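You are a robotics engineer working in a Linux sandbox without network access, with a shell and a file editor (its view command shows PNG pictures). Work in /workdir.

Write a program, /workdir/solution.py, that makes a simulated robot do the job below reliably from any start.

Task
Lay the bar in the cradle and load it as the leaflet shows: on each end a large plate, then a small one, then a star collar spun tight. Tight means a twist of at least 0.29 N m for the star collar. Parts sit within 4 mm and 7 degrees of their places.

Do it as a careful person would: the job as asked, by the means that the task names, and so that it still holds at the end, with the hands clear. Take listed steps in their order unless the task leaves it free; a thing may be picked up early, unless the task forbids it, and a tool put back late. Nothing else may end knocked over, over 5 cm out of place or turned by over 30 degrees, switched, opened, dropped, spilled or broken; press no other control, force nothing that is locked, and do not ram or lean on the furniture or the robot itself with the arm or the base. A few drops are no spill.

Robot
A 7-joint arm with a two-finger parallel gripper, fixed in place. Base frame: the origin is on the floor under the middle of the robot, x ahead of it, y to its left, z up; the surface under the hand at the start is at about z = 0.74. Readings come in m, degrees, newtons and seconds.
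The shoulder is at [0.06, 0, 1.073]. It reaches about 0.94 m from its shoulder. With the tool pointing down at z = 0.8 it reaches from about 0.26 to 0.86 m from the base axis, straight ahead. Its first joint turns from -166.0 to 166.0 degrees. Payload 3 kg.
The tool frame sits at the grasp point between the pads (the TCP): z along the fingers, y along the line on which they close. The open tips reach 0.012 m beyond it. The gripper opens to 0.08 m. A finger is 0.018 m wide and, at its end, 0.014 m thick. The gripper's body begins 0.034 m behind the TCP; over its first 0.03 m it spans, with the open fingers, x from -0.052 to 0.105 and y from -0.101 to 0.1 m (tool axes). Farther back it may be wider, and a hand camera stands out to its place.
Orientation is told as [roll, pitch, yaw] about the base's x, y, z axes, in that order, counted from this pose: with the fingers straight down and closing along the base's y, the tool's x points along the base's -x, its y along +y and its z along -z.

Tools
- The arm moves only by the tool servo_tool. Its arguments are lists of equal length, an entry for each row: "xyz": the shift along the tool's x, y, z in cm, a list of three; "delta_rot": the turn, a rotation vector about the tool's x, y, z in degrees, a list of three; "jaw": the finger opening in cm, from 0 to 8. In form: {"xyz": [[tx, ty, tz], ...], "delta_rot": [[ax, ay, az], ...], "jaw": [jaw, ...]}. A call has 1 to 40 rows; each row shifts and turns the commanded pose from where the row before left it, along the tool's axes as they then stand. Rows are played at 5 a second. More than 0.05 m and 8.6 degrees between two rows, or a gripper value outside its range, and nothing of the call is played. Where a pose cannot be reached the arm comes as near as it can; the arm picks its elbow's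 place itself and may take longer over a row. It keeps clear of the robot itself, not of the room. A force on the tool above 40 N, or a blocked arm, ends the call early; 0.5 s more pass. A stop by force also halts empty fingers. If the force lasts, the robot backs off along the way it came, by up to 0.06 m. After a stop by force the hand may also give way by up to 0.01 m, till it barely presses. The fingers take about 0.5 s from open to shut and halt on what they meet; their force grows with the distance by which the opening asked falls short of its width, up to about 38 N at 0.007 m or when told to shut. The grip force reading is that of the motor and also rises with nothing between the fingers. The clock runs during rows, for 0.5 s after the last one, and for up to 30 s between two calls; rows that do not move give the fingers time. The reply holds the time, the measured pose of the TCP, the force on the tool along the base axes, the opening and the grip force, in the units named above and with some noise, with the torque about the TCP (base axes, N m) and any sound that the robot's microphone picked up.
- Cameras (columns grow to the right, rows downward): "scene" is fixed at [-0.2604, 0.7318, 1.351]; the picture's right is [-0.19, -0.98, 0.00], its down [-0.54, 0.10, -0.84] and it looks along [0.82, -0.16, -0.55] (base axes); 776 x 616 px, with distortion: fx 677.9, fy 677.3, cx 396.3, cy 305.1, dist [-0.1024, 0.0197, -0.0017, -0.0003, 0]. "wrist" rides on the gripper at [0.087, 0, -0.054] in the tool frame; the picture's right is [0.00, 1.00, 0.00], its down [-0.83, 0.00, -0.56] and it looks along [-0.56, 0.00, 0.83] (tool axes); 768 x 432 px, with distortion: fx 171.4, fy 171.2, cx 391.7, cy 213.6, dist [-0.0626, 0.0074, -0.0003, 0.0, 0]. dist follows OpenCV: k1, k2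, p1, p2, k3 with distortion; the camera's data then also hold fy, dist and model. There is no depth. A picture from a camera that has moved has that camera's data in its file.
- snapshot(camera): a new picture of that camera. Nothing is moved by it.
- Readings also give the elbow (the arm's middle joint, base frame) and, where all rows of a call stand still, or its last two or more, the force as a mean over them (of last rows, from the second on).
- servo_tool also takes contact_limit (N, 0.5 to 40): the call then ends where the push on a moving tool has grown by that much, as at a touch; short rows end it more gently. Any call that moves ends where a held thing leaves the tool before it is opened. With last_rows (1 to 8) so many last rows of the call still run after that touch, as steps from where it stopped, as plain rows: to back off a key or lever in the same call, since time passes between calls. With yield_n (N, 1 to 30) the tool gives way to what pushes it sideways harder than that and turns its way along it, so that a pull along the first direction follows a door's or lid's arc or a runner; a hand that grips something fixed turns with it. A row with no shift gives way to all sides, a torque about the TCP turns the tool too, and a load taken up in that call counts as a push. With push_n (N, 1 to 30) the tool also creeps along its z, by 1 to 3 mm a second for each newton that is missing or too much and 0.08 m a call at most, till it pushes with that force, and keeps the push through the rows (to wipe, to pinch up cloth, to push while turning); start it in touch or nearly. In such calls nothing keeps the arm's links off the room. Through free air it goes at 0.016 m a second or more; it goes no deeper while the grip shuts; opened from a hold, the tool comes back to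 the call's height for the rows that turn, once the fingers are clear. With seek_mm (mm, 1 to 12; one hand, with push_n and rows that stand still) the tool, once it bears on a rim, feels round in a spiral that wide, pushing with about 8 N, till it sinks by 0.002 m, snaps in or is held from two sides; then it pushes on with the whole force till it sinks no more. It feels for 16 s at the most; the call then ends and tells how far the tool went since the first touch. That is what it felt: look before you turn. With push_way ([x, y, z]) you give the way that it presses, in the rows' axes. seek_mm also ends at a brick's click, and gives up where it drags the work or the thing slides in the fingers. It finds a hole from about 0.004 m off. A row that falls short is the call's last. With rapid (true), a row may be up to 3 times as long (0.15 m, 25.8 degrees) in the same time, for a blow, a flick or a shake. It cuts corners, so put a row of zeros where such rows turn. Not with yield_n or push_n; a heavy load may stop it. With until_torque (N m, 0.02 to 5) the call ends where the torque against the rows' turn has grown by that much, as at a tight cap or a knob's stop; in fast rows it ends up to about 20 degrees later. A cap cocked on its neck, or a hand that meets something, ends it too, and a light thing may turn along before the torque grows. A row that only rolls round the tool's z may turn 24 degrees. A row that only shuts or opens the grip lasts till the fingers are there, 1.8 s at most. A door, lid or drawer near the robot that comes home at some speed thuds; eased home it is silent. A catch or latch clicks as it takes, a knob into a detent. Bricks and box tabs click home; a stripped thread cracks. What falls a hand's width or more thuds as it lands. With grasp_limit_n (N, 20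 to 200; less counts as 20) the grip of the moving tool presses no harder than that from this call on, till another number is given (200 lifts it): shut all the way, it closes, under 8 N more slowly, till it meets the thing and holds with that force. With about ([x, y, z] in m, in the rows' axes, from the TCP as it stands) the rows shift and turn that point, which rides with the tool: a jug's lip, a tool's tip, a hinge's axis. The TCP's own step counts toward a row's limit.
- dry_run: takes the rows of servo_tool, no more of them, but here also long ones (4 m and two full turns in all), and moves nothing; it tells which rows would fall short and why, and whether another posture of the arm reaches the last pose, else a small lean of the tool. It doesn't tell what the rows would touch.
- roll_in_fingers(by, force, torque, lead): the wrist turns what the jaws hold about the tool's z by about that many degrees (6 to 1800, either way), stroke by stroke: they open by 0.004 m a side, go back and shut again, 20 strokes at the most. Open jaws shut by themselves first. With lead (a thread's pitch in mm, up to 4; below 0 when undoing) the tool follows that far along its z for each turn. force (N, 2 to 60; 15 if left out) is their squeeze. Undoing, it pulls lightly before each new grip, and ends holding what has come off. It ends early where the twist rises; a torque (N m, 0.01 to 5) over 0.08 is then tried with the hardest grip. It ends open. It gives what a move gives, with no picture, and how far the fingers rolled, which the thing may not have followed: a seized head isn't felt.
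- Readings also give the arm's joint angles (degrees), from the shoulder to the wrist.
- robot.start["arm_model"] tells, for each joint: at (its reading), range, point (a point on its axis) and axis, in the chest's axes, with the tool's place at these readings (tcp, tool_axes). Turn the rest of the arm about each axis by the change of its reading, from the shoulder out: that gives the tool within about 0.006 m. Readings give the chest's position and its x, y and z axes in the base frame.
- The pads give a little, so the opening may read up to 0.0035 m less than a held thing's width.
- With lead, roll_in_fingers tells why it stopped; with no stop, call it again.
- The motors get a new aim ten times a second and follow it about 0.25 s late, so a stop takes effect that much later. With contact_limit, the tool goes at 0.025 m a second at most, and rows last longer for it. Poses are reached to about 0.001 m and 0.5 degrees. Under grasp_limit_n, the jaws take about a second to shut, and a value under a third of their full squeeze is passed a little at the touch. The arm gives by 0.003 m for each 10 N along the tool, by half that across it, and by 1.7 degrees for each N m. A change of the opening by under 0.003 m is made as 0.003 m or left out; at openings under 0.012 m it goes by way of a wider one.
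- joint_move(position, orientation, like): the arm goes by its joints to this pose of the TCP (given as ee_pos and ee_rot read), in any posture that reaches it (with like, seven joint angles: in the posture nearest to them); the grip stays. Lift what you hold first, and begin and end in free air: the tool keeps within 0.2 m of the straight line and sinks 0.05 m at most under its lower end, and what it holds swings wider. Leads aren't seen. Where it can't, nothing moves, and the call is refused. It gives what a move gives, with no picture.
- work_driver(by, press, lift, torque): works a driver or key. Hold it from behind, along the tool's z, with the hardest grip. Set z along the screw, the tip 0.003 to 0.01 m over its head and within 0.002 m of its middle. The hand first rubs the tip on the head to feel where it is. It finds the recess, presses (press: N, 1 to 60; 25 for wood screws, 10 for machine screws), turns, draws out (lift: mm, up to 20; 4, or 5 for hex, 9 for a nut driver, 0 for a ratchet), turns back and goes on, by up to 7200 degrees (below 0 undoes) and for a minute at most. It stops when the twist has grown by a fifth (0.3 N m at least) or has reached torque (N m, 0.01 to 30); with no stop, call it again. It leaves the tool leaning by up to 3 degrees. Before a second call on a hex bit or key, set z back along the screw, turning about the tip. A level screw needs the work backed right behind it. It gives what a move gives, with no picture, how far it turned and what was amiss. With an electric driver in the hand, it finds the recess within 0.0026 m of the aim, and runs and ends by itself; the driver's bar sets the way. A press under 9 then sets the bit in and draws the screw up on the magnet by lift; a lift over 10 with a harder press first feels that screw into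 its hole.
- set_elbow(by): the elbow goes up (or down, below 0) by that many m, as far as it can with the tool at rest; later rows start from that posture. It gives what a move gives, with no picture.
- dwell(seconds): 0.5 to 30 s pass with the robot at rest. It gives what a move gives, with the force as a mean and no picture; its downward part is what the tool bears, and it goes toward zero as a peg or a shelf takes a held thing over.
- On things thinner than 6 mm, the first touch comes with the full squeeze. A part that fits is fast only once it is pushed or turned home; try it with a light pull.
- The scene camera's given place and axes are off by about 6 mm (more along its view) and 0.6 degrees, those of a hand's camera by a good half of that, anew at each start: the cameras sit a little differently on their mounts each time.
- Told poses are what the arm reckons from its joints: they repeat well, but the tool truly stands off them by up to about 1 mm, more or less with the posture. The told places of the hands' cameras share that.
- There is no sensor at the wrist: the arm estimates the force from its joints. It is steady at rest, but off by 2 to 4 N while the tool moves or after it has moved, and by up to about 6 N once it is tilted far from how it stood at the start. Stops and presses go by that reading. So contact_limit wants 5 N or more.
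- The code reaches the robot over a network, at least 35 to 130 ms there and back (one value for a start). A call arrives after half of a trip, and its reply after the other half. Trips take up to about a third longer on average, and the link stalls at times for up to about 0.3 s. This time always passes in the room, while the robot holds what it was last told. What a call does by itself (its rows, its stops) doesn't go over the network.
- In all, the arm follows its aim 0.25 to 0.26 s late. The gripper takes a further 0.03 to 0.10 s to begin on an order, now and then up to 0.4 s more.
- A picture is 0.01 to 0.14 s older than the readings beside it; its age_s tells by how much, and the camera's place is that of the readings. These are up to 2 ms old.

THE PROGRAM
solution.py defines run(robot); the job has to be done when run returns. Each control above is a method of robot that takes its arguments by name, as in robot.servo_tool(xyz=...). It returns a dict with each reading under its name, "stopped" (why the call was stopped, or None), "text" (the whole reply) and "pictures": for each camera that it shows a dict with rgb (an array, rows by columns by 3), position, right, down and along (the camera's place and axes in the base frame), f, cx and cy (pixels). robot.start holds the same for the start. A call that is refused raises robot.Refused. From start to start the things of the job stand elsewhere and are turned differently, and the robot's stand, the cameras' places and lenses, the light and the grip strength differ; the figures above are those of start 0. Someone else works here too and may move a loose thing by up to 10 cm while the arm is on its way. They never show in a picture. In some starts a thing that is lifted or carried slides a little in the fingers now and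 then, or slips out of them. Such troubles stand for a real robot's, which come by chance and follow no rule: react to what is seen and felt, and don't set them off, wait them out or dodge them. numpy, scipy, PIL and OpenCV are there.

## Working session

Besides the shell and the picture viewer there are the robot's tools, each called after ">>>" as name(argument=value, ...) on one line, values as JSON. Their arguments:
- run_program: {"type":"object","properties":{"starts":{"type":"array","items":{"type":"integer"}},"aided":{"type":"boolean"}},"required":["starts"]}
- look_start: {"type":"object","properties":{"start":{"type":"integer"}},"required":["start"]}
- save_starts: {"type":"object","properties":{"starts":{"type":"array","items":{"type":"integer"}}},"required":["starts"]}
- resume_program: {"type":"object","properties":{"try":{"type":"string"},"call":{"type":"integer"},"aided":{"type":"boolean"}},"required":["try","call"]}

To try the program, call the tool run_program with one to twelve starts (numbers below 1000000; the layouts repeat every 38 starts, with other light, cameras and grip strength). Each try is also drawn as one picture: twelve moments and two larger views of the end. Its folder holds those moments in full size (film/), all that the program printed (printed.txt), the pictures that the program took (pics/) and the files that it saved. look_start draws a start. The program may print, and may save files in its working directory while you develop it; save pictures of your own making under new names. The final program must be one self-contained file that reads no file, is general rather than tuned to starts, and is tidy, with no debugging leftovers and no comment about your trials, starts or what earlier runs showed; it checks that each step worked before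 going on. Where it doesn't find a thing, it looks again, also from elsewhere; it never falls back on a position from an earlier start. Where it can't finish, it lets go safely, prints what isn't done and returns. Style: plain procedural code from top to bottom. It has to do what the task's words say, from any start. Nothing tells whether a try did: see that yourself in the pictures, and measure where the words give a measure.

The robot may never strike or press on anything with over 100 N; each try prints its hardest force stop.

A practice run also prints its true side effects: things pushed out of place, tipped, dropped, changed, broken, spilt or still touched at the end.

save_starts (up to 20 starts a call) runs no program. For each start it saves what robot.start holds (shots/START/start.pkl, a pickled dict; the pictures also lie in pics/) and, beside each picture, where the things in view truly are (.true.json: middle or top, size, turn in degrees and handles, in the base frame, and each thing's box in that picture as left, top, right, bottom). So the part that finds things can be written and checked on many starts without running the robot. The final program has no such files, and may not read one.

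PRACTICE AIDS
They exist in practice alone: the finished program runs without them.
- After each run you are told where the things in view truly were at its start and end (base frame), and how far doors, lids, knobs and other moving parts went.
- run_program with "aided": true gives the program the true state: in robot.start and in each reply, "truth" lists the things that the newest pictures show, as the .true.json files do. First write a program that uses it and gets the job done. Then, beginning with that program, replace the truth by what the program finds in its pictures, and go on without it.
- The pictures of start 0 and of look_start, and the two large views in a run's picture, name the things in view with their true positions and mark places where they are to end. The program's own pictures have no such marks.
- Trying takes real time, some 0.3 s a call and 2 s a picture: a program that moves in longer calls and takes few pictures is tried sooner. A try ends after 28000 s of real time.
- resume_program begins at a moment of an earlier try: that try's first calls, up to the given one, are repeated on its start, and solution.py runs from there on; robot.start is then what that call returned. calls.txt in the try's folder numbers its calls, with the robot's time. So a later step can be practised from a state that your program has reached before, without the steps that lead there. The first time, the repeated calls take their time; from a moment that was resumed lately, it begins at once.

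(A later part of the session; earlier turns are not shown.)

```bash
cd /workdir && cat src/f_job.py; cat tools/dev.py
```

```text
# ---------------------------------------------------------------- the steps of the job

def outward(scene, name):
    """The direction from the middle of the cradle to the end that a part belongs on."""
    u = scene["cradle"].R[:, 0]
    leftward = u * np.sign(u @ level(bearing(scene["cradle"].p) + 90))
    return leftward if name.startswith("left") else -leftward


def take(arm, scene, name, grips, opening, width, height):
    """Pick a thing up and lift its middle to this height."""
    thing = scene[name]
    pose = hover(arm, scene, name, grips, opening)
    settle(arm, shifted(pose, 0.04 * UP), contact_limit=15)
    if not move(arm, pose, step=0.01, rest=1, contact_limit=15):
        raise Trouble(f"the fingers met something on their way to the {name}")
    p, R = tool_pose(arm.reading)
    if abs(grip(arm, 0) - width) > 0.005:
        raise Trouble(f"the fingers did not close on the {name}")
    arm.hold = (thing.p - p) @ R * [1, 0, 1], R.T @ thing.R
    thing.on = "hand"
    move(arm, shifted(arm.aim, (height - thing.p[2]) * UP), step=0.015, rest=1)
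    if abs(arm.reading["width"] - width) > 0.005:
        raise Trouble(f"the {name} slipped out of the fingers")


def see_load(arm, scene, name, freedom):
    """Measure from one picture the cradle with its load, and how the thing lies in the hand."""
    thing, (p, R) = scene[name], tool_pose(arm.reading)
    thing.p, thing.R = p + R @ arm.hold[0], R @ arm.hold[1]
    views = [look(arm)]
    if not measure(views, scene, [name], freedom, least=0.25):
        raise Trouble(f"the {name} does not show in the hand")
    arm.hold = (thing.p - p) @ R, R.T @ thing.R
    if not measure(views, scene, with_load(scene, "cradle"), (3, 3, 0, 0, 0, 1)):
        raise Trouble("the cradle is not where it was")


def holding(arm, centre, u, attitude):
    """The tool pose, near this attitude, that has the held thing's middle at centre and its axis along u."""
    axis = attitude @ arm.hold[1][:, 0]
    R = rotation(swing(axis * np.sign(axis @ u), u)) @ attitude
    return centre - R @ arm.hold[0], R


def square_cradle(arm, scene):
    """Turn the cradle so that the bar will lie across the arm, with the open fingers in its notches."""
    cradle = scene["cradle"]
    for _ in range(4):
        error = wrap(bearing(cradle.p) + 96 - heading(cradle.R[:, 0]), 180)
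        if -14 < error < 8:
            return
        tip = cradle.R.T @ level(bearing(cradle.p) - 90)
        yaw = bearing(cradle.p) + 6 - error - heading(cradle.R[:, 0])
        grips = [(lean, ((0.088 + 0.0004 * lean) * UP, turn(tip, lean) @ pointing_down(yaw)))
                 for lean in range(0, 17, 2)]
        p, R = hover(arm, scene, "cradle", grips, 0.08)
        error = wrap(bearing(cradle.p) + 96 - heading(cradle.R[:, 0]), 180)
        lean = rotation(swing(-UP, R[:, 2]))
        lag = 6 * np.sign(error)
        poses = [(p, lean @ turn(UP, a) @ lean.T @ R) for a in np.linspace(0, error + lag, int(abs(error) / 5) + 2)]
        settle(arm, shifted(poses[0], 0.035 * UP))
        if move(arm, poses[0], step=0.01, contact_limit=12):
            move(arm, *poses)
            move(arm, (p, lean @ turn(UP, error) @ lean.T @ R))
            put(scene, ["cradle"], cradle.p, turn(UP, error) @ cradle.R)
        move(arm, (at_height(p, HOVER), arm.aim[1]), rest=1)
        locate(arm, scene, "cradle")
    raise Trouble("the cradle could not be turned")


def parking_place(scene, front):
    """A place for the cradle in easy reach, clear of the stands and behind the line front (a point, a direction)."""
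    start = scene["cradle"].p
    out, side = level(bearing(start)), level(bearing(start) + 90)
    back = np.cross(UP, front[1]) * np.sign(np.cross(UP, front[1]) @ out)
    slots = [scene[f"{end} stand"].p + scene[f"{end} stand"].R @ SLOTS["large plate"] for end in ("right", "left")]

    def cost(p):
        room = min(np.linalg.norm((p - slot)[:2]) for slot in slots)
        faults = [0.03 - (start - p) @ out, reach(p) - 0.68, 0.19 - room, 0.07 - (p - front[0]) @ back]
        return np.linalg.norm(p - start) + np.maximum(faults, 0) @ [2, 3, 5, 10]

    return min((start - 0.01 * a * out + 0.01 * b * side for a in range(13) for b in range(-5, 6)), key=cost)


def lay_bar(arm, scene, front):
    bar, cradle = scene["bar"], scene["cradle"]
    grips = [(abs(lean), (0.002 * UP, turn(AXIS, lean) @ pointing_down(yaw)))
             for lean in (0, -8, 8, -15, 15) for yaw in (0, 180)]
    take(arm, scene, "bar", grips, 0.048, 0.027, 0.865)
    u = outward(scene, "left")
    seat = at_height(cradle.p, BAR_HEIGHT)
    attitudes = [turn(u, -lean) @ pointing_down(heading(u)) for lean in range(0, 31, 5)]
    attitude = next((R for R in attitudes if wrist_room((seat, R))[0] > 0.01), attitudes[-1])
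    travel(arm, scene, holding(arm, seat + 0.04 * UP, u, attitude))
    for miss in (0, 0, 0.002, -0.002, 0.004, -0.004):
        see_load(arm, scene, "bar", (3, 1, 1, 0, 3, 1))
        u = outward(scene, "left")
        pose = holding(arm, at_height(cradle.p, BAR_HEIGHT) + miss * u, u, attitude)
        settle(arm, shifted(pose, 0.04 * UP))
        move(arm, shifted(pose, -0.001 * UP), step=0.005, rest=1, contact_limit=12)
        if shortfall(arm, pose, -UP) < 0.004:
            break
        move(arm, shifted(pose, 0.04 * UP), rest=1)
    else:
        raise Trouble("the bar did not go into the cradle")
    bar.p, bar.R, bar.on = at_height(cradle.p, BAR_HEIGHT), cradle.R, "cradle"
    shift = parking_place(scene, front) - cradle.p
    move(arm, (pose[0] + shift, pose[1]), step=0.008, rest=1)
    put(scene, with_load(scene, "cradle"), cradle.p + (tool_pose(arm.reading)[0] - pose[0]) * [1, 1, 0], cradle.R)
    grip(arm, 0.05)
    move(arm, (at_height(arm.aim[0], HOVER + 0.02), arm.aim[1]), rest=1)
    locate(arm, scene, "cradle")


def start_on_bar(arm, scene, name, attitude, front, inside, freedom):
    """Bring the held part before its end of the bar and ease it on. Gives the tool pose with the part at inside."""
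    bar = scene["bar"]
    travel(arm, scene, holding(arm, bar.p + front * outward(scene, name), outward(scene, name), attitude))
    for across, up in TRIES:
        see_load(arm, scene, name, freedom)
        u = outward(scene, name)
        pose = holding(arm, bar.p + inside * u + across * np.cross(UP, u) + up * UP, u, attitude)
        settle(arm, shifted(pose, (front - inside) * u))
        move(arm, pose, step=0.003, rest=1)
        if shortfall(arm, pose, -u) < 0.0025:
            return pose
        move(arm, shifted(pose, (front - inside) * u), step=0.005, rest=1)
    raise Trouble(f"the {name} did not go on the bar")


def let_go_on_bar(arm, scene, name, opening, distance):
    thing, u = scene[name], outward(scene, name)
    grip(arm, opening)
    thing.p, thing.on = scene["bar"].p + distance * u, "cradle"
    move(arm, (at_height(arm.aim[0], HOVER + 0.02), arm.aim[1]), rest=1)


def distance_out(arm, scene, name):
    """Look how far from the middle of the bar a part sits."""
    views = locate(arm, scene, "cradle")
    if not measure(views, scene, [name], (5, 0, 0, 8 * name.endswith("collar"), 0, 0), least=0.3):
        raise Trouble(f"the {name} is not on the bar")
    return (scene[name].p - scene["bar"].p) @ outward(scene, name)


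def load_plate(arm, scene, name):
    plate = scene[name]
    half, radius = plate.shape[0][1].max(0)[:2]
    grasp, seat = radius - 0.009, SEATS[name.split(" ", 1)[1]]
    attitudes = [(abs(lean) + 5 * abs(tilt), turn(AXIS, lean) @ turn(ACROSS, tilt) @ pointing_down(yaw))
                 for lean in range(-45, 46, 5) for tilt in (0, -4, 4) for yaw in (-90, 90)]
    take(arm, scene, name, [(cost, (-grasp * R[:, 2], R)) for cost, R in attitudes], 0.036, 2 * half - 0.001, BAR_HEIGHT)
    arm.hold = arm.hold[0], rotation(swing(arm.hold[1][:, 0], ACROSS * np.sign(arm.hold[1][1, 0]))) @ arm.hold[1]
    attitude = pointing_down(heading(outward(scene, "left")) - 90)
    pose = start_on_bar(arm, scene, name, attitude, 0.125, 0.108, (0.3, 3, 3, 0, 0.5, 0.5))
    u, stop = outward(scene, name), seat + 0.0005 if plate.shape is LARGE else 0.099
    move(arm, shifted(pose, (stop - 0.108) * u), step=0.004, rest=1, contact_limit=15)
    reached = 0.108 + (tool_pose(arm.reading)[0] - pose[0]) @ u
    plate.R = scene["cradle"].R
    let_go_on_bar(arm, scene, name, 2 * half + 0.006, reached)
    for _ in range(3):
        distance = distance_out(arm, scene, name)
        if distance < seat + 0.0025:
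            return
        u = outward(scene, name)
        home = scene["bar"].p + (seat + half + 0.013) * u + (grasp + 0.001) * UP, attitude
        behind = shifted(home, (distance - seat + 0.009) * u)
        move(arm, (at_height(behind[0], HOVER), attitude), behind, jaw=0)
        move(arm, home, step=0.004, rest=1, contact_limit=15)
        move(arm, shifted(home, 0.006 * u), (at_height(home[0] + 0.006 * u, HOVER + 0.02), attitude), rest=1)
        plate.p = scene["bar"].p + seat * u
    raise Trouble(f"the {name} is not home")


def start_collar(arm, scene, name):
    """Put a collar on the bar and give it a first turn into the thread."""
    collar = scene[name]
    attitudes = [(abs(tilt) + 4 * abs(roll), turn(AXIS, roll) @ turn(UP, yaw) @ turn(ACROSS, tilt) @ pointing_down(0))
                 for tilt in (-15, -20, 30, 35, 40, 45, 50, 55) for roll in (0, -5, 5, -10, 10) for yaw in (0, 180)]
    take(arm, scene, name, [(cost, (-0.006 * R[:, 2], R)) for cost, R in attitudes], 0.07, 0.05, BAR_HEIGHT)
    u = outward(scene, name)
    upright = [holding(arm, u, u, pointing_down(heading(u) + yaw))[1] for yaw in (0, 180)]
    attitude = turn(u, 15) @ min(upright, key=lambda R: R[:, 2] @ u)
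    p, R = start_on_bar(arm, scene, name, attitude, 0.128, 0.11, (2, 0.5, 2, 5, 4, 1))
    u = outward(scene, name)
    p, centre = p - 0.007 * u, p + R @ arm.hold[0]
    move(arm, (p, R), step=0.002)
    move(arm, *[(centre + turn(-u, a) @ (p - centre), turn(-u, a) @ R) for a in range(5, 31, 5)])
    collar.R = arm.aim[1] @ arm.hold[1]
    let_go_on_bar(arm, scene, name, 0.066, 0.1054)


def at_collar(scene, name, distance, angle, tilt=15, height=0.003):
    """The tool pose astride a collar, rolled by an angle about the bar in the sense that tightens."""
    u = outward(scene, name)
    roll = turn(-u, angle)
    return (scene["bar"].p + distance * u + roll @ UP * height,
            roll @ turn(np.cross(UP, u), tilt) @ pointing_down(heading(u) + 180))


def view_collar(arm, scene, name):
    travel(arm, scene, at_collar(scene, name, 0.035, 0, tilt=0, height=0.085), jaw=0.066)
    return distance_out(arm, scene, name)


def stroke_collar(arm, scene, name, count, last=None):
    """Turn a collar on by its flats, a sixth of a turn at a time. The hand leans toward the robot for it."""
    collar, u = scene[name], outward(scene, name)
    low = -15 if name.startswith("left") else -45
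    lobe = collar.R[:, 1]
    angle = low - 10 + (np.degrees(np.arctan2(-lobe @ UP, lobe @ np.cross(UP, u))) + 40 - low) % 60
    distance = (collar.p - scene["bar"].p) @ u
    move(arm, shifted(at_collar(scene, name, distance + 0.01, 0), 0.07 * UP), jaw=0.066)
    settle(arm, at_collar(scene, name, max(distance + 0.002, 0.0975), 0))
    for left in range(count, 0, -1):
        end = last if left == 1 and last is not None else low + 60
        place = max(distance + 0.002, 0.0975)
        move(arm, at_collar(scene, name, place, angle))
        if not 0.043 < grip(arm, 0) < 0.054:
            raise Trouble(f"the fingers did not close on the {name}")
        move(arm, at_collar(scene, name, place - 0.0004, end))
        grip(arm, 0.066)
        distance = max(distance - PITCH * (end - angle) / 360, SEATS["collar"])
        collar.p, collar.R = scene["bar"].p + distance * u, turn(-u, end + 30) @ turn(UP, heading(u))
        angle = low
    move(arm, at_collar(scene, name, place, 0), shifted(at_collar(scene, name, place + 0.01, 0), 0.07 * UP))


def wring_collar(arm, scene, name, angle):
    """Push down with one finger on a lobe and one on the far rim of the small plate, so that the bar cannot
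    turn along. Gives the hardest push that they bore."""
    u = outward(scene, name)
    roll = turn(-u, angle)
    across, up = roll @ np.cross(UP, u), roll @ UP
    R = roll @ turn(UP, -9) @ turn(np.cross(UP, u), 20) @ pointing_down(heading(u) + 180)
    p = scene[name].p - 0.0013 * u - 0.0055 * across
    move(arm, (p + 0.01 * u + 0.06 * up, R), (p + 0.01 * u + 0.03 * up, R), jaw=0.078)
    settle(arm, (p + 0.02 * up, R))
    move(arm, (p + 0.008 * up, R), step=0.005, rest=1)
    hardest = 0
    if 0.057 < grip(arm, 0) < 0.066:
        rest = np.array(arm.reading["force"])
        for depth in np.arange(0.002, 0.024, 0.002):
            move(arm, (p + (0.008 - depth) * up - 0.3 * depth * across, R), rest=1)
            hardest = max(hardest, (arm.reading["force"] - rest) @ up)
            if hardest > 26 or shortfall(arm, (p, R), -up) < -0.004:
                break
        move(arm, tool_pose(arm.reading), rest=1)
    grip(arm, 0.078)
    move(arm, (p + 0.01 * u + 0.06 * up, R))
    scene[name].R = turn(-u, angle + 25) @ turn(UP, heading(u))
    return hardest


def spin_collar(arm, scene, name):
    for _ in range(8):
        gap = view_collar(arm, scene, name) - SEATS["collar"]
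        strokes = int(6 * gap / PITCH) + 4
        stroke_collar(arm, scene, name, int(np.clip(strokes, 4, 14)))
        if strokes <= 14:
            break
    angle, firm = -12 if name.startswith("left") else -22, 0
    for _ in range(6):
        view_collar(arm, scene, name)
        stroke_collar(arm, scene, name, 1 if firm else 3, last=angle + 42)
        firm += wring_collar(arm, scene, name, angle) > 14
        if firm == 3:
            return
    raise Trouble(f"the {name} is not tight")


def run(robot):
    arm = SimpleNamespace(robot=robot, reading=robot.start, aim=tool_pose(robot.start), jaw=0.08,
                          shift=np.zeros(3), hold=None)
    scene = survey(arm)
    front = scene["bar"].p, scene["bar"].R[:, 0]
    square_cradle(arm, scene)
    lay_bar(arm, scene, front)
    for kind in ("large plate", "small plate"):
        for side in ("right", "left"):
            load_plate(arm, scene, f"{side} {kind}")
    for side in ("right", "left"):
        start_collar(arm, scene, f"{side} collar")
        spin_collar(arm, scene, f"{side} collar")
    move(arm, (at_height(arm.aim[0], 1.0), arm.aim[1]))


# ======================= dev only =======================
import pickle, traceback, builtins, time as _time, base64
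np.set_printoptions(precision=4, suppress=True, linewidth=200)
D = {"truth": None, "calls": 0, "pics": 2, "fits": []}
def log(*a):
    with open("log.txt", "a") as f: builtins.print(*a, file=f)
def print(*a):
    builtins.print(*a); log("PRINT", *a)
class Spy:
    def __init__(s, r): s.r = r; s.start = r.start; s.Refused = r.Refused
    def __getattr__(s, k):
        def call(**kw):
            r = getattr(s.r, k)(**kw); D["calls"] += 1
            if "truth" in r and k == "snapshot": D["truth"] = r["truth"]
            if k == "snapshot":
                r["pictures"][kw["camera"]]["call"] = D["calls"]; log("  [%d] snap %s" % (D["calls"], kw["camera"])); return r
            extra = [l for l in r["text"].split("\n") if not l.startswith(("t:", "ee_", "force:", "wrist_t", "width", "grip_f", "joint", "elbow", "chest", "pictures", "stopped in", "stops so", "mean f"))]
            log("  [%d] %s n%d j%.1f t%.0f p" % (D["calls"], k[:5], len(kw.get("xyz", [])), kw.get("jaw", [0])[0], r["t"]), r["ee_pos"], r["ee_rot"], "F", r["force"], "w", r["width"], r["grip_force"], "q", np.round(r["joint angles"]).astype(int).tolist(), ("STOP " + r["stopped"][:150]) if r["stopped"] else "", " | ".join(extra)[:300])
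            return r
        return call
def truth_of(name, p):
    key = {"large plate": "large", "small plate": "small"}.get(name.split(" ", 1)[-1], name.split(" ")[-1])
    T = D["truth"]; T = (T["things"] if isinstance(T, dict) else T) or []
    T = [t for t in T if key in t["name"]]
    return min(T, key=lambda t: np.linalg.norm((t["centre"] - p)[:2])) if T else None
def err(name, thing):
    t = truth_of(name, thing.p)
    if not t: return "%s at %s yaw %.1f" % (name, thing.p, heading(thing.R[:, 0]))
    d = (thing.p - t["centre"]) * 1e3; flat = name.endswith(("cradle", "stand")); u = unit(thing.R[:, 0] * [1, 1, 0] + 1e-9)
    return "%s err ax %.1f lat %.1f z %.1f yaw %.1f tilt %s" % (name, d @ u, d @ np.cross(UP, u), 0 if flat else d[2], wrap(heading(u) - t["yaw"] - (0 if flat else 90), 180), t["tilt"])
_fit = fit
def fit(*a, **k):
    r = _fit(*a, **k); D["share"] = r[0]; return r
_measure = measure
def measure(views, scene, names, freedom, **k):
    before = pickle.dumps(scene); p0 = scene[names[0]].p
    ok = _measure(views, scene, names, freedom, **k)
    D["fits"].append(dict(calls=[v["picture"].get("call") for v in views], shift=D["arm"].shift, fingers=[v["fingers"] for v in views], before=before, after=pickle.dumps(scene), names=names, freedom=freedom, k=k, truth=D["truth"], share=D["share"]))
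    log("MEASURE#%d" % (len(D["fits"]) - 1), ok, "%.2f" % D["share"], "moved %.1f" % (1e3 * np.linalg.norm(scene[names[0]].p - p0)), "; ".join(err(n, scene[n]) for n in names[:2]))
    return ok
def traced(f):
    def g(*a, **k):
        if a and hasattr(a[0], "robot"): D["arm"] = a[0]
        log(">>", f.__name__, *[x for x in a if isinstance(x, (str, int, float))], "call", D["calls"])
        if f.__name__ in CHECKPOINTS and len(a) > 1:
            pickle.dump(({k: v for k, v in vars(a[0]).items() if k not in ("robot", "reading")}, a[1:]), open("state_%d.pkl" % D["calls"], "wb"))
        r = f(*a, **k)
        if f.__name__ == "survey":
            for n, t in r.items(): log("   ", err(n, t))
        elif f.__name__ in ("find", "search"): log("<<", f.__name__, [(round(x[0], 2), x[1].round(3).tolist(), round(heading(x[2][:, 0]))) for x in r])
        elif isinstance(r, (float, int, bool, str)): log("<<", f.__name__, r)
        return r
    return g
CHECKPOINTS = ("square_cradle", "lay_bar", "load_plate", "start_collar", "spin_collar", "recover", "attempt")
for _n in CHECKPOINTS + ("survey", "take", "start_on_bar", "distance_out", "stroke_collar", "wring_collar", "look_round", "find", "search", "stand_up", "find_again"):
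    if _n in globals(): globals()[_n] = traced(globals()[_n])
_run = run
def run(robot):
    t0 = _time.time()
    try: (globals().get("experiment") or _run)(Spy(robot))
    except Exception: print(traceback.format_exc()[-700:])
    finally:
        pickle.dump(D["fits"], open("fits.pkl", "wb")); print("calls", D["calls"], "real %.0f" % (_time.time() - t0))
```

```bash
cd /workdir && ls runs; ls runs/031_start37; grep -n "spin_collar" -A140 runs/031_start37/log.txt | cut -c1-220 | head -170
```

```text
003_start10
004_start1
005_start1
006_start1
007_start1
008_start1
009_start3
010_start3
011_start0
012_start0
013_start1
014_start21
015_start21
015_start37
016_start37
017_start37
018_start37
019_start37
020_start37
021_start37
022_start37
023_start37
024_start37
025_start37
026_start0
026_start1
026_start10
026_start16
026_start17
026_start2
026_start3
026_start4
026_start5
026_start6
026_start7
026_start8
027_start37
028_start37
029_start37
030_start37
031_start37
calls.txt
film
film.png
fits.pkl
log.txt
pics
printed.txt
solution.py
state_112.pkl
state_128.pkl
state_24.pkl
state_40.pkl
state_56.pkl
state_6.pkl
state_72.pkl
state_92.pkl
225:>> spin_collar right collar call 128
226-  [129] servo n7 j6.6 t204 p [0.4275, 0.5287, 0.9096] [-0.1, 0.0, 150.8] F [-0.7, 1.5, 0.4] w 0.0655 0.1 q [32, 30, 26, 105, -17, 49, -85]  
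227->> distance_out right collar call 129
228-  [130] snap wrist
229-MEASURE#40 True 0.54 moved 0.9 cradle err ax 0.4 lat -0.6 z 0.0 yaw 0.5 tilt 0; bar err ax -1.0 lat -0.2 z -0.5 yaw 0.5 tilt 90
230-MEASURE#41 True 0.70 moved 0.2 right collar err ax -0.4 lat 0.2 z -0.5 yaw 0.5 tilt 90
231-<< distance_out 0.10559879694958832
232->> stroke_collar right collar 14 call 130
233-  [131] servo n3 j6.6 t206 p [0.4971, 0.4896, 0.8971] [0.0, -15.1, 151.3] F [-0.9, 0.5, -0.6] w 0.0655 0.0 q [18, 37, 31, 99, -4, 53, -104]  
234-  [132] servo n4 j6.6 t208 p [0.4905, 0.4927, 0.8268] [0.0, -15.0, 151.4] F [0.2, -0.4, -0.8] w 0.0655 0.0 q [21, 43, 29, 99, -7, 46, -103]  
235-  [133] servo n2 j6.6 t208 p [0.4907, 0.4935, 0.8278] [0.0, -15.0, 151.4] F [0.1, 0.0, -0.3] w 0.0655 0.1 q [21, 43, 29, 99, -7, 46, -103]  
236-  [134] servo n2 j6.6 t210 p [0.4906, 0.4931, 0.8275] [-14.3, -14.5, 155.3] F [-1.4, 0.7, -1.0] w 0.0655 0.1 q [14, 41, 33, 110, -5, 27, -110]  
237-  [135] servo n2 j0.0 t211 p [0.4897, 0.4925, 0.8269] [-14.3, -14.6, 155.2] F [-1.1, 1.3, -1.4] w 0.0471 28.6 q [14, 41, 33, 110, -5, 27, -110]  
238-  [136] servo n4 j0.0 t212 p [0.4905, 0.4934, 0.8272] [15.5, -14.5, 147.6] F [-1.6, -2.2, 0.0] w 0.0471 28.5 q [27, 50, 25, 83, -9, 69, -98]  
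239-  [137] servo n2 j6.6 t213 p [0.4905, 0.4946, 0.8269] [15.4, -14.5, 147.6] F [-0.6, -1.2, -0.3] w 0.066 0.1 q [27, 50, 25, 83, -9, 69, -98]  
240-  [138] servo n8 j6.6 t215 p [0.4894, 0.4917, 0.8273] [-46.0, -10.4, 162.5] F [-2.0, 0.6, -2.4] w 0.066 0.0 q [-4, 55, 49, 123, -9, -13, -129]  
241-  [139] servo n2 j0.0 t217 p [0.4895, 0.4913, 0.8265] [-46.0, -10.5, 162.5] F [-1.3, 0.3, -1.1] w 0.0471 28.5 q [-4, 56, 49, 123, -9, -13, -129]  
242-  [140] servo n8 j0.0 t219 p [0.4903, 0.4936, 0.8272] [15.7, -14.5, 147.4] F [-0.9, -2.8, -0.6] w 0.0471 28.8 q [29, 49, 22, 83, -6, 69, -99]  
243-  [141] servo n2 j6.6 t220 p [0.4904, 0.4944, 0.8273] [15.7, -14.5, 147.4] F [-1.0, 0.0, -0.4] w 0.066 0.1 q [29, 50, 22, 82, -6, 69, -99]  
244-  [142] servo n8 j6.6 t223 p [0.4888, 0.4915, 0.8266] [-45.7, -10.6, 162.1] F [-0.6, -0.4, -2.3] w 0.066 0.1 q [-4, 55, 49, 123, -6, -13, -131]  
245-  [143] servo n2 j0.0 t224 p [0.489, 0.4912, 0.8269] [-45.8, -10.7, 162.1] F [-1.8, 0.8, -2.3] w 0.0473 29.1 q [-4, 55, 50, 123, -6, -13, -131]  
246-  [144] servo n8 j0.0 t227 p [0.4902, 0.4941, 0.8277] [15.4, -14.5, 147.5] F [-1.0, -4.2, 0.7] w 0.0473 28.8 q [30, 49, 21, 83, -5, 69, -100]  
247-  [145] servo n2 j6.6 t228 p [0.4901, 0.4947, 0.8276] [15.4, -14.5, 147.5] F [0.1, -0.7, 0.0] w 0.0663 0.0 q [30, 49, 21, 83, -5, 69, -100]  
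248-  [146] servo n8 j6.6 t230 p [0.4886, 0.4919, 0.8268] [-46.0, -10.4, 162.4] F [-1.0, -0.1, -2.6] w 0.0663 0.1 q [-4, 56, 50, 124, -3, -13, -134]  
249-  [147] servo n2 j0.0 t232 p [0.4889, 0.4917, 0.8263] [-46.0, -10.5, 162.4] F [-2.2, 0.6, -3.1] w 0.0471 28.5 q [-4, 56, 50, 123, -3, -13, -134]  
250-  [148] servo n8 j0.0 t234 p [0.49, 0.4938, 0.8273] [15.8, -14.6, 147.3] F [0.1, -2.5, 0.0] w 0.0471 28.8 q [32, 48, 19, 83, -3, 69, -101]  
251-  [149] servo n2 j6.6 t235 p [0.4899, 0.4945, 0.8277] [15.7, -14.5, 147.5] F [0.1, 1.2, -0.3] w 0.066 0.0 q [32, 49, 19, 83, -3, 69, -101]  
252-  [150] servo n8 j6.6 t237 p [0.4879, 0.4923, 0.8269] [-45.9, -10.3, 162.4] F [-0.5, 1.0, -2.3] w 0.066 0.1 q [-4, 56, 51, 124, 0, -13, -138]  
253-  [151] servo n2 j0.0 t239 p [0.4884, 0.4918, 0.8265] [-45.9, -10.4, 162.4] F [-1.2, 0.7, -1.0] w 0.0471 29.0 q [-4, 56, 51, 124, 0, -13, -138]  
254-  [152] servo n8 j0.0 t241 p [0.4894, 0.4941, 0.827] [15.8, -14.6, 147.4] F [0.1, -3.3, 2.1] w 0.0471 28.8 q [34, 48, 16, 83, -1, 69, -102]  
255-  [153] servo n2 j6.6 t242 p [0.4897, 0.495, 0.8273] [15.7, -14.6, 147.4] F [-0.2, -0.9, 1.3] w 0.066 0.0 q [34, 48, 16, 83, -2, 69, -102]  
256-  [154] servo n8 j6.6 t245 p [0.488, 0.4919, 0.8268] [-45.9, -10.4, 162.4] F [-0.7, 0.5, -1.9] w 0.066 0.1 q [-5, 56, 52, 124, 4, -13, -142]  
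257-  [155] servo n2 j0.0 t246 p [0.4879, 0.4922, 0.8263] [-45.9, -10.4, 162.4] F [-1.6, -0.1, -0.8] w 0.0471 28.5 q [-5, 56, 52, 123, 4, -13, -141]  
258-  [156] servo n8 j0.0 t248 p [0.489, 0.4942, 0.8271] [15.6, -14.5, 147.5] F [-0.9, -1.6, -0.3] w 0.0468 28.7 q [36, 48, 14, 83, 1, 68, -103]  
259-  [157] servo n2 j6.6 t250 p [0.4892, 0.4951, 0.8272] [15.5, -14.5, 147.5] F [-0.4, -0.5, -0.2] w 0.0658 0.2 q [36, 48, 14, 83, 1, 68, -103]  
260-  [158] servo n8 j6.6 t252 p [0.4879, 0.4925, 0.8269] [-46.0, -10.3, 162.4] F [-0.8, -1.0, -1.6] w 0.0658 0.0 q [-5, 56, 53, 123, 10, -13, -147]  
261-  [159] servo n2 j0.0 t254 p [0.4879, 0.4922, 0.8264] [-46.0, -10.4, 162.4] F [-0.4, -0.6, -2.0] w 0.0473 28.7 q [-5, 56, 53, 123, 10, -13, -147]  
262-  [160] servo n8 j0.0 t256 p [0.489, 0.4942, 0.8277] [15.8, -14.5, 147.3] F [-1.0, -3.8, 0.5] w 0.0471 28.1 q [38, 47, 11, 83, 3, 69, -104]  
263-  [161] servo n2 j6.6 t257 p [0.4891, 0.4952, 0.8275] [15.7, -14.5, 147.8] F [-0.2, -0.6, -0.1] w 0.066 0.1 q [38, 48, 11, 82, 2, 69, -104]  
264-  [162] servo n8 j6.6 t259 p [0.4878, 0.4911, 0.8276] [-45.8, -10.4, 162.2] F [0.5, -0.5, -2.5] w 0.066 0.1 q [-5, 56, 55, 123, 18, -13, -154]  
265-  [163] servo n2 j0.0 t260 p [0.4876, 0.4924, 0.8265] [-45.9, -10.5, 162.3] F [-1.7, -0.6, -2.0] w 0.0471 29.3 q [-5, 57, 55, 123, 17, -13, -154]  
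266-  [164] servo n8 j0.0 t263 p [0.4885, 0.4944, 0.8274] [15.8, -14.4, 147.5] F [-1.9, -3.6, 0.3] w 0.0471 28.5 q [40, 47, 8, 83, 5, 69, -106]  
267-  [165] servo n2 j6.6 t264 p [0.4885, 0.4955, 0.8274] [15.8, -14.4, 147.5] F [0.2, -0.1, 0.5] w 0.066 0.1 q [40, 47, 8, 83, 5, 69, -105]  
268-  [166] servo n8 j6.6 t267 p [0.4874, 0.4931, 0.8267] [-46.0, -10.5, 162.4] F [-1.3, -0.2, -1.9] w 0.066 0.1 q [-5, 57, 57, 122, 25, -13, -161]  
269-  [167] servo n2 j0.0 t268 p [0.4862, 0.4932, 0.8265] [-46.0, -10.6, 162.4] F [-0.3, 0.1, -2.0] w 0.0471 29.3 q [-5, 57, 57, 122, 25, -13, -161]  
270-  [168] servo n8 j0.0 t270 p [0.4875, 0.4955, 0.8275] [15.9, -14.6, 147.4] F [-1.2, -2.9, 1.2] w 0.0471 28.9 q [43, 47, 4, 83, 8, 69, -107]  
271-  [169] servo n2 j6.6 t272 p [0.4876, 0.4963, 0.8276] [15.8, -14.6, 147.4] F [-0.8, -0.4, 0.4] w 0.066 0.0 q [43, 47, 4, 82, 8, 69, -107]  
272-  [170] servo n8 j6.6 t274 p [0.4864, 0.4934, 0.8276] [-45.7, -10.4, 162.2] F [-0.7, 1.3, -2.5] w 0.066 0.0 q [-5, 57, 58, 121, 35, -13, -170]  
273-  [171] servo n2 j0.0 t276 p [0.4865, 0.4938, 0.8263] [-45.7, -10.6, 162.1] F [-1.3, -0.2, -1.6] w 0.0468 28.7 q [-5, 58, 58, 121, 34, -13, -170]  
274-  [172] servo n8 j0.0 t279 p [0.4874, 0.4953, 0.8267] [15.8, -14.3, 147.4] F [-3.9, -2.5, -0.1] w 0.0468 28.9 q [46, 47, 1, 83, 11, 69, -108]  
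275-  [173] servo n2 j6.6 t281 p [0.4886, 0.4959, 0.8276] [15.8, -14.3, 147.4] F [-1.2, -0.3, 1.8] w 0.0658 0.0 q [46, 47, 1, 82, 11, 70, -108]  
276-  [174] servo n8 j6.6 t283 p [0.4866, 0.493, 0.8269] [-45.9, -10.3, 162.4] F [0.2, -0.9, -2.6] w 0.0658 0.1 q [-5, 58, 60, 119, 45, -14, -181]  
277-  [175] servo n2 j0.0 t285 p [0.4867, 0.4927, 0.8267] [-45.9, -10.4, 162.4] F [-0.2, -1.0, -1.9] w 0.0473 29.1 q [-5, 58, 60, 119, 45, -13, -181]  
278-  [176] servo n8 j0.0 t287 p [0.4879, 0.4949, 0.8274] [15.8, -14.7, 147.4] F [-0.9, -1.8, 0.1] w 0.0471 28.6 q [48, 47, -2, 83, 13, 70, -110]  
279-  [177] servo n2 j6.6 t288 p [0.4878, 0.496, 0.8272] [15.7, -14.7, 147.4] F [-0.6, -0.3, -0.6] w 0.066 0.1 q [48, 47, -2, 82, 13, 70, -110]  
280-  [178] servo n8 j6.6 t290 p [0.4872, 0.4926, 0.827] [-45.7, -10.5, 162.1] F [-1.6, 0.0, -1.7] w 0.066 0.1 q [-5, 59, 62, 116, 58, -14, -193]  
281-  [179] servo n2 j0.0 t292 p [0.4862, 0.4935, 0.8264] [-45.7, -10.6, 162.2] F [-0.9, -0.4, -2.6] w 0.0468 29.4 q [-5, 59, 62, 116, 57, -14, -193]  
282-  [180] servo n8 j0.0 t294 p [0.487, 0.4954, 0.8269] [15.7, -14.3, 147.4] F [-2.3, -1.5, -0.1] w 0.0468 28.5 q [49, 47, -4, 83, 14, 70, -110]  
283-  [181] servo n2 j6.6 t296 p [0.4875, 0.4961, 0.8274] [15.7, -14.3, 147.4] F [-0.8, -0.1, -1.6] w 0.0658 0.1 q [49, 47, -4, 83, 14, 70, -110]  
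284-  [182] servo n8 j6.6 t298 p [0.4863, 0.4923, 0.827] [-45.7, -10.7, 162.1] F [-1.3, -0.2, -2.1] w 0.0658 0.0 q [-5, 60, 64, 113, 71, -14, -207]  
285-  [183] servo n2 j0.0 t299 p [0.4862, 0.4927, 0.8269] [-45.8, -10.5, 162.1] F [1.2, -1.5, -0.2] w 0.0473 28.8 q [-5, 61, 64, 113, 70, -14, -207]  
286-  [184] servo n8 j0.0 t302 p [0.4871, 0.4955, 0.8274] [15.6, -14.7, 147.2] F [-1.2, -1.4, 0.0] w 0.0471 28.1 q [50, 47, -5, 83, 16, 70, -111]  
287-  [185] servo n2 j6.6 t303 p [0.4873, 0.4965, 0.8273] [15.5, -14.7, 147.8] F [-0.1, 0.3, -0.8] w 0.066 0.1 q [50, 47, -5, 83, 15, 70, -111]  
288-  [186] servo n8 j6.6 t305 p [0.4874, 0.4917, 0.8264] [-45.8, -10.5, 162.0] F [0.9, -1.4, -0.3] w 0.066 0.0 q [-5, 61, 64, 113, 70, -15, -208]  
289-  [187] servo n2 j0.0 t306 p [0.4859, 0.4934, 0.8267] [-46.0, -10.6, 162.2] F [-1.6, -0.4, -1.9] w 0.0471 29.2 q [-5, 62, 64, 113, 70, -15, -207]  
290-  [188] servo n8 j0.0 t309 p [0.4865, 0.496, 0.8269] [15.7, -14.4, 147.4] F [-0.2, -2.3, -1.0] w 0.0468 28.5 q [52, 47, -7, 83, 16, 70, -112]  
291-  [189] servo n2 j6.6 t310 p [0.4866, 0.4968, 0.8271] [15.7, -14.4, 147.4] F [1.0, 0.6, -1.0] w 0.0658 0.1 q [52, 47, -7, 83, 16, 70, -111]  
292-  [190] servo n5 j6.6 t312 p [0.4951, 0.4902, 0.8969] [0.1, -14.8, 151.6] F [0.0, 0.5, -0.8] w 0.0658 0.1 q [49, 32, -4, 98, 20, 55, -118]  
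293-  [191] servo n6 j6.6 t314 p [0.4261, 0.5278, 0.9096] [0.1, -0.3, 151.6] F [0.9, 0.6, -0.8] w 0.0658 0.0 q [64, 27, -10, 106, 6, 48, -100]  
294->> distance_out right collar call 191
295-  [192] snap wrist
296-MEASURE#42 True 0.54 moved 0.4 cradle err ax 0.8 lat -0.7 z 0.0 yaw 0.5 tilt 0; bar err ax -0.6 lat -0.3 z -0.5 yaw 0.5 tilt 90
297-MEASURE#43 True 0.51 moved 1.2 right collar err ax -1.1 lat 0.9 z -0.5 yaw 0.5 tilt 90
298-<< distance_out 0.09987678005720942
299->> stroke_collar right collar 14 call 192
300-  [193] servo n3 j6.6 t315 p [0.4925, 0.4933, 0.8977] [0.1, -14.8, 151.7] F [0.4, 0.0, -0.2] w 0.0658 0.1 q [49, 32, -4, 98, 20, 56, -118]  
301-  [194] servo n4 j6.6 t317 p [0.4859, 0.4961, 0.8275] [0.1, -14.8, 151.7] F [-0.7, 0.2, -0.5] w 0.0658 0.0 q [50, 39, -4, 98, 23, 49, -121]  
302-  [195] servo n2 j6.6 t318 p [0.4852, 0.4964, 0.8279] [0.1, -14.8, 151.2] F [0.5, 1.1, 0.2] w 0.0658 0.0 q [50, 39, -4, 99, 23, 48, -120]  
303-  [196] servo n6 j6.6 t320 p [0.4848, 0.4939, 0.8272] [-45.6, -10.6, 162.0] F [-1.2, 0.6, 0.0] w 0.0658 0.0 q [-5, 61, 64, 112, 73, -15, -210]  
304-  [197] servo n2 j0.0 t321 p [0.4846, 0.4947, 0.8263] [-45.7, -10.6, 162.2] F [-0.4, -2.7, -0.5] w 0.0471 29.0 q [-5, 61, 64, 112, 73, -15, -210]  
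305-  [198] servo n8 j0.0 t324 p [0.4846, 0.4963, 0.8258] [15.6, -14.3, 147.4] F [-1.5, -3.4, 0.2] w 0.0468 28.2 q [51, 47, -6, 83, 16, 69, -111]  
306-  [199] servo n2 j6.6 t325 p [0.4851, 0.4976, 0.8272] [15.1, -14.5, 147.5] F [-0.3, 0.2, -0.2] w 0.0658 0.0 q [51, 46, -5, 84, 16, 69, -111]  
307-  [200] servo n8 j6.6 t328 p [0.4836, 0.4947, 0.8282] [-46.0, -10.2, 162.1] F [-0.8, 2.1, -1.8] w 0.0658 0.2 q [-6, 63, 66, 113, 70, -16, -208]  
308-  [201] servo n2 j0.0 t329 p [0.4843, 0.4947, 0.8265] [-46.1, -10.4, 162.4] F [-1.5, 0.7, -1.9] w 0.0471 29.2 q [-5, 62, 65, 113, 70, -16, -208]  
309-  [202] servo n8 j0.0 t332 p [0.4844, 0.4967, 0.8261] [15.2, -14.4, 147.5] F [-3.0, -3.0, -0.3] w 0.0468 27.9 q [51, 46, -5, 84, 16, 69, -111]  
310-  [203] servo n2 j6.6 t333 p [0.4847, 0.4978, 0.8271] [15.2, -14.4, 147.5] F [-0.7, -1.2, 0.6] w 0.0658 0.2 q [51, 46, -5, 84, 16, 69, -111]  
311-  [204] servo n8 j6.6 t335 p [0.4843, 0.4941, 0.8266] [-46.0, -10.3, 162.4] F [0.0, -0.3, -2.5] w 0.0658 0.0 q [-5, 62, 65, 113, 69, -16, -207]  
312-  [205] servo n2 j0.0 t336 p [0.4838, 0.4951, 0.8263] [-46.3, -10.5, 162.5] F [-2.2, 0.1, -1.4] w 0.0468 29.0 q [-6, 63, 65, 113, 69, -16, -207]  
313-  [206] servo n8 j0.0 t339 p [0.4836, 0.4966, 0.8252] [15.3, -14.3, 147.6] F [-4.0, -2.5, 0.4] w 0.0468 28.2 q [51, 46, -5, 84, 16, 69, -111]  
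314-  [207] servo n2 j6.6 t340 p [0.485, 0.4973, 0.8273] [15.5, -14.7, 147.5] F [-1.6, -0.1, 1.2] w 0.0658 0.1 q [50, 47, -5, 83, 16, 70, -111]  
315-  [208] servo n8 j6.6 t342 p [0.484, 0.4951, 0.8269] [-46.0, -10.7, 162.3] F [-0.1, 0.5, -1.4] w 0.0658 0.0 q [-5, 62, 65, 112, 72, -15, -210]  
316-  [209] servo n2 j0.0 t344 p [0.4838, 0.4956, 0.8259] [-46.2, -10.8, 162.2] F [-0.3, 2.3, -2.3] w 0.0468 28.7 q [-6, 63, 66, 112, 72, -16, -210]  
317-  [210] servo n8 j0.0 t346 p [0.4836, 0.4967, 0.8251] [15.6, -14.4, 147.4] F [-0.8, -4.1, 0.1] w 0.0468 27.7 q [51, 47, -5, 83, 16, 69, -111]  
318-  [211] servo n2 j6.6 t348 p [0.4849, 0.4984, 0.8271] [15.1, -14.6, 147.6] F [0.3, 0.3, 0.2] w 0.0658 0.0 q [51, 46, -5, 83, 16, 69, -111]  
319-  [212] servo n8 j6.6 t351 p [0.4816, 0.4963, 0.8258] [-46.1, -10.7, 162.5] F [-0.5, 0.3, -1.7] w 0.0658 0.1 q [-5, 62, 65, 113, 69, -16, -207]  
320-  [213] servo n2 j0.0 t353 p [0.4817, 0.4964, 0.8258] [-46.0, -10.7, 162.5] F [-1.7, 2.8, -1.7] w 0.0468 28.7 q [-5, 62, 65, 113, 70, -15, -207]  
321-  [214] servo n8 j0.0 t356 p [0.4815, 0.4962, 0.8229] [15.7, -14.7, 147.6] F [-6.1, -1.5, -1.6] w 0.0465 27.9 q [52, 47, -7, 84, 17, 69, -112]  
322-  [215] servo n2 j6.6 t357 p [0.4814, 0.4962, 0.8227] [15.8, -14.7, 147.6] F [0.4, 0.0, 0.9] w 0.0655 0.0 q [52, 47, -7, 84, 17, 69, -112]  
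323-  [216] servo n8 j6.6 t360 p [0.4832, 0.4947, 0.8267] [-45.9, -10.5, 162.1] F [-0.6, 0.8, -1.6] w 0.0655 0.1 q [-6, 63, 66, 113, 72, -17, -210]  
324-  [217] servo n2 j0.0 t361 p [0.4823, 0.4944, 0.8278] [-46.2, -10.6, 162.3] F [-0.5, -1.9, 0.2] w 0.0473 28.3 q [-6, 63, 66, 113, 71, -17, -210]  
325-  [218] servo n8 j0.0 t364 p [0.4837, 0.4979, 0.8281] [15.3, -14.8, 147.4] F [-0.2, -1.8, 5.1] w 0.0473 29.0 q [51, 46, -5, 83, 16, 69, -111]  
326-  [219] servo n2 j6.6 t365 p [0.4838, 0.498, 0.8272] [15.2, -14.8, 147.9] F [1.0, -0.9, 1.5] w 0.0663 0.0 q [51, 46, -5, 83, 16, 69, -111]  
327-  [220] servo n8 j6.6 t367 p [0.4825, 0.4948, 0.8277] [-46.1, -10.4, 162.3] F [-0.2, -0.3, -3.1] w 0.0663 0.1 q [-6, 63, 66, 113, 71, -17, -210]  
328-  [221] servo n2 j0.0 t369 p [0.483, 0.4953, 0.8268] [-46.1, -10.6, 162.2] F [1.4, -2.0, -1.1] w 0.0473 28.9 q [-6, 64, 66, 113, 71, -17, -210]  
329-  [222] servo n8 j0.0 t371 p [0.4834, 0.4978, 0.8265] [15.5, -14.5, 147.5] F [-1.0, -3.9, -0.5] w 0.0468 27.8 q [51, 47, -5, 83, 16, 70, -111]  
330-  [223] servo n2 j6.6 t372 p [0.4836, 0.4989, 0.8274] [15.5, -14.5, 147.5] F [1.2, -1.1, -0.4] w 0.0658 0.0 q [51, 47, -5, 83, 16, 70, -111]  
331-  [224] servo n8 j6.6 t375 p [0.4822, 0.4953, 0.8264] [-46.3, -10.7, 162.3] F [-2.6, -0.5, -3.3] w 0.0658 0.0 q [-6, 64, 66, 113, 70, -17, -209]  
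332-  [225] servo n2 j0.0 t377 p [0.4822, 0.496, 0.826] [-46.3, -10.7, 162.3] F [-0.4, -1.5, -1.7] w 0.0471 28.9 q [-6, 64, 66, 113, 70, -17, -208]  
333-  [226] servo n8 j0.0 t379 p [0.4825, 0.4977, 0.8255] [15.7, -14.5, 147.5] F [-0.8, -3.4, -0.3] w 0.0468 27.5 q [51, 47, -5, 83, 16, 70, -111]  
334-  [227] servo n2 j6.6 t380 p [0.483, 0.4987, 0.8272] [15.2, -14.7, 147.6] F [0.0, 0.2, 0.5] w 0.0658 0.0 q [51, 46, -5, 84, 16, 69, -111]  
335-  [228] servo n8 j6.6 t382 p [0.4818, 0.4941, 0.8263] [-45.9, -10.2, 162.1] F [-4.1, -3.2, -5.1] w 0.0666 2.5 q [-6, 64, 66, 113, 69, -17, -208]  
336-  [229] servo n2 j0.0 t388 p [0.4824, 0.4923, 0.8232] [-45.7, -10.0, 162.3] F [-2.0, -5.6, -11.8] w 0.0577 29.1 q [-6, 64, 66, 113, 70, -17, -209]  
337-PRINT ().get("experiment") or _run)(Spy(robot))
338-         ~~~~~~~~~~~~~~~~~~~~~~~~~~~~~~~~~~~~~^^^^^^^^^^^^
339-  File "solution.py", line 846, in run
340:    spin_collar(arm, scene, f"{side} collar")
341-    ~~~~~~~~~~~^^^^^^^^^^^^^^^^^^^^^^^^^^^^^^
342-  File "solution.py", line 896, in g
343-    r = f(*a, **k)
344:  File "solution.py", line 821, in spin_collar
345-    stroke_collar(arm, scene, name, int(np.clip(strokes, 4, 14)))
346-    ~~~~~~~~~~~~~^^^^^^^^^^^^^^^^^^^^^^^^^^^^^^^^^^^^^^^^^^^^^^^^
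347-  File "solution.py", line 896, in g
348-    r = f(*a, **k)
349-  File "solution.py", line 782, in stroke_collar
350-    raise Trouble(f"the fingers did not close on the {name}")
351-<run_path>.Trouble: the fingers did not close on the right collar
352-
353-PRINT calls 229 real 502
```

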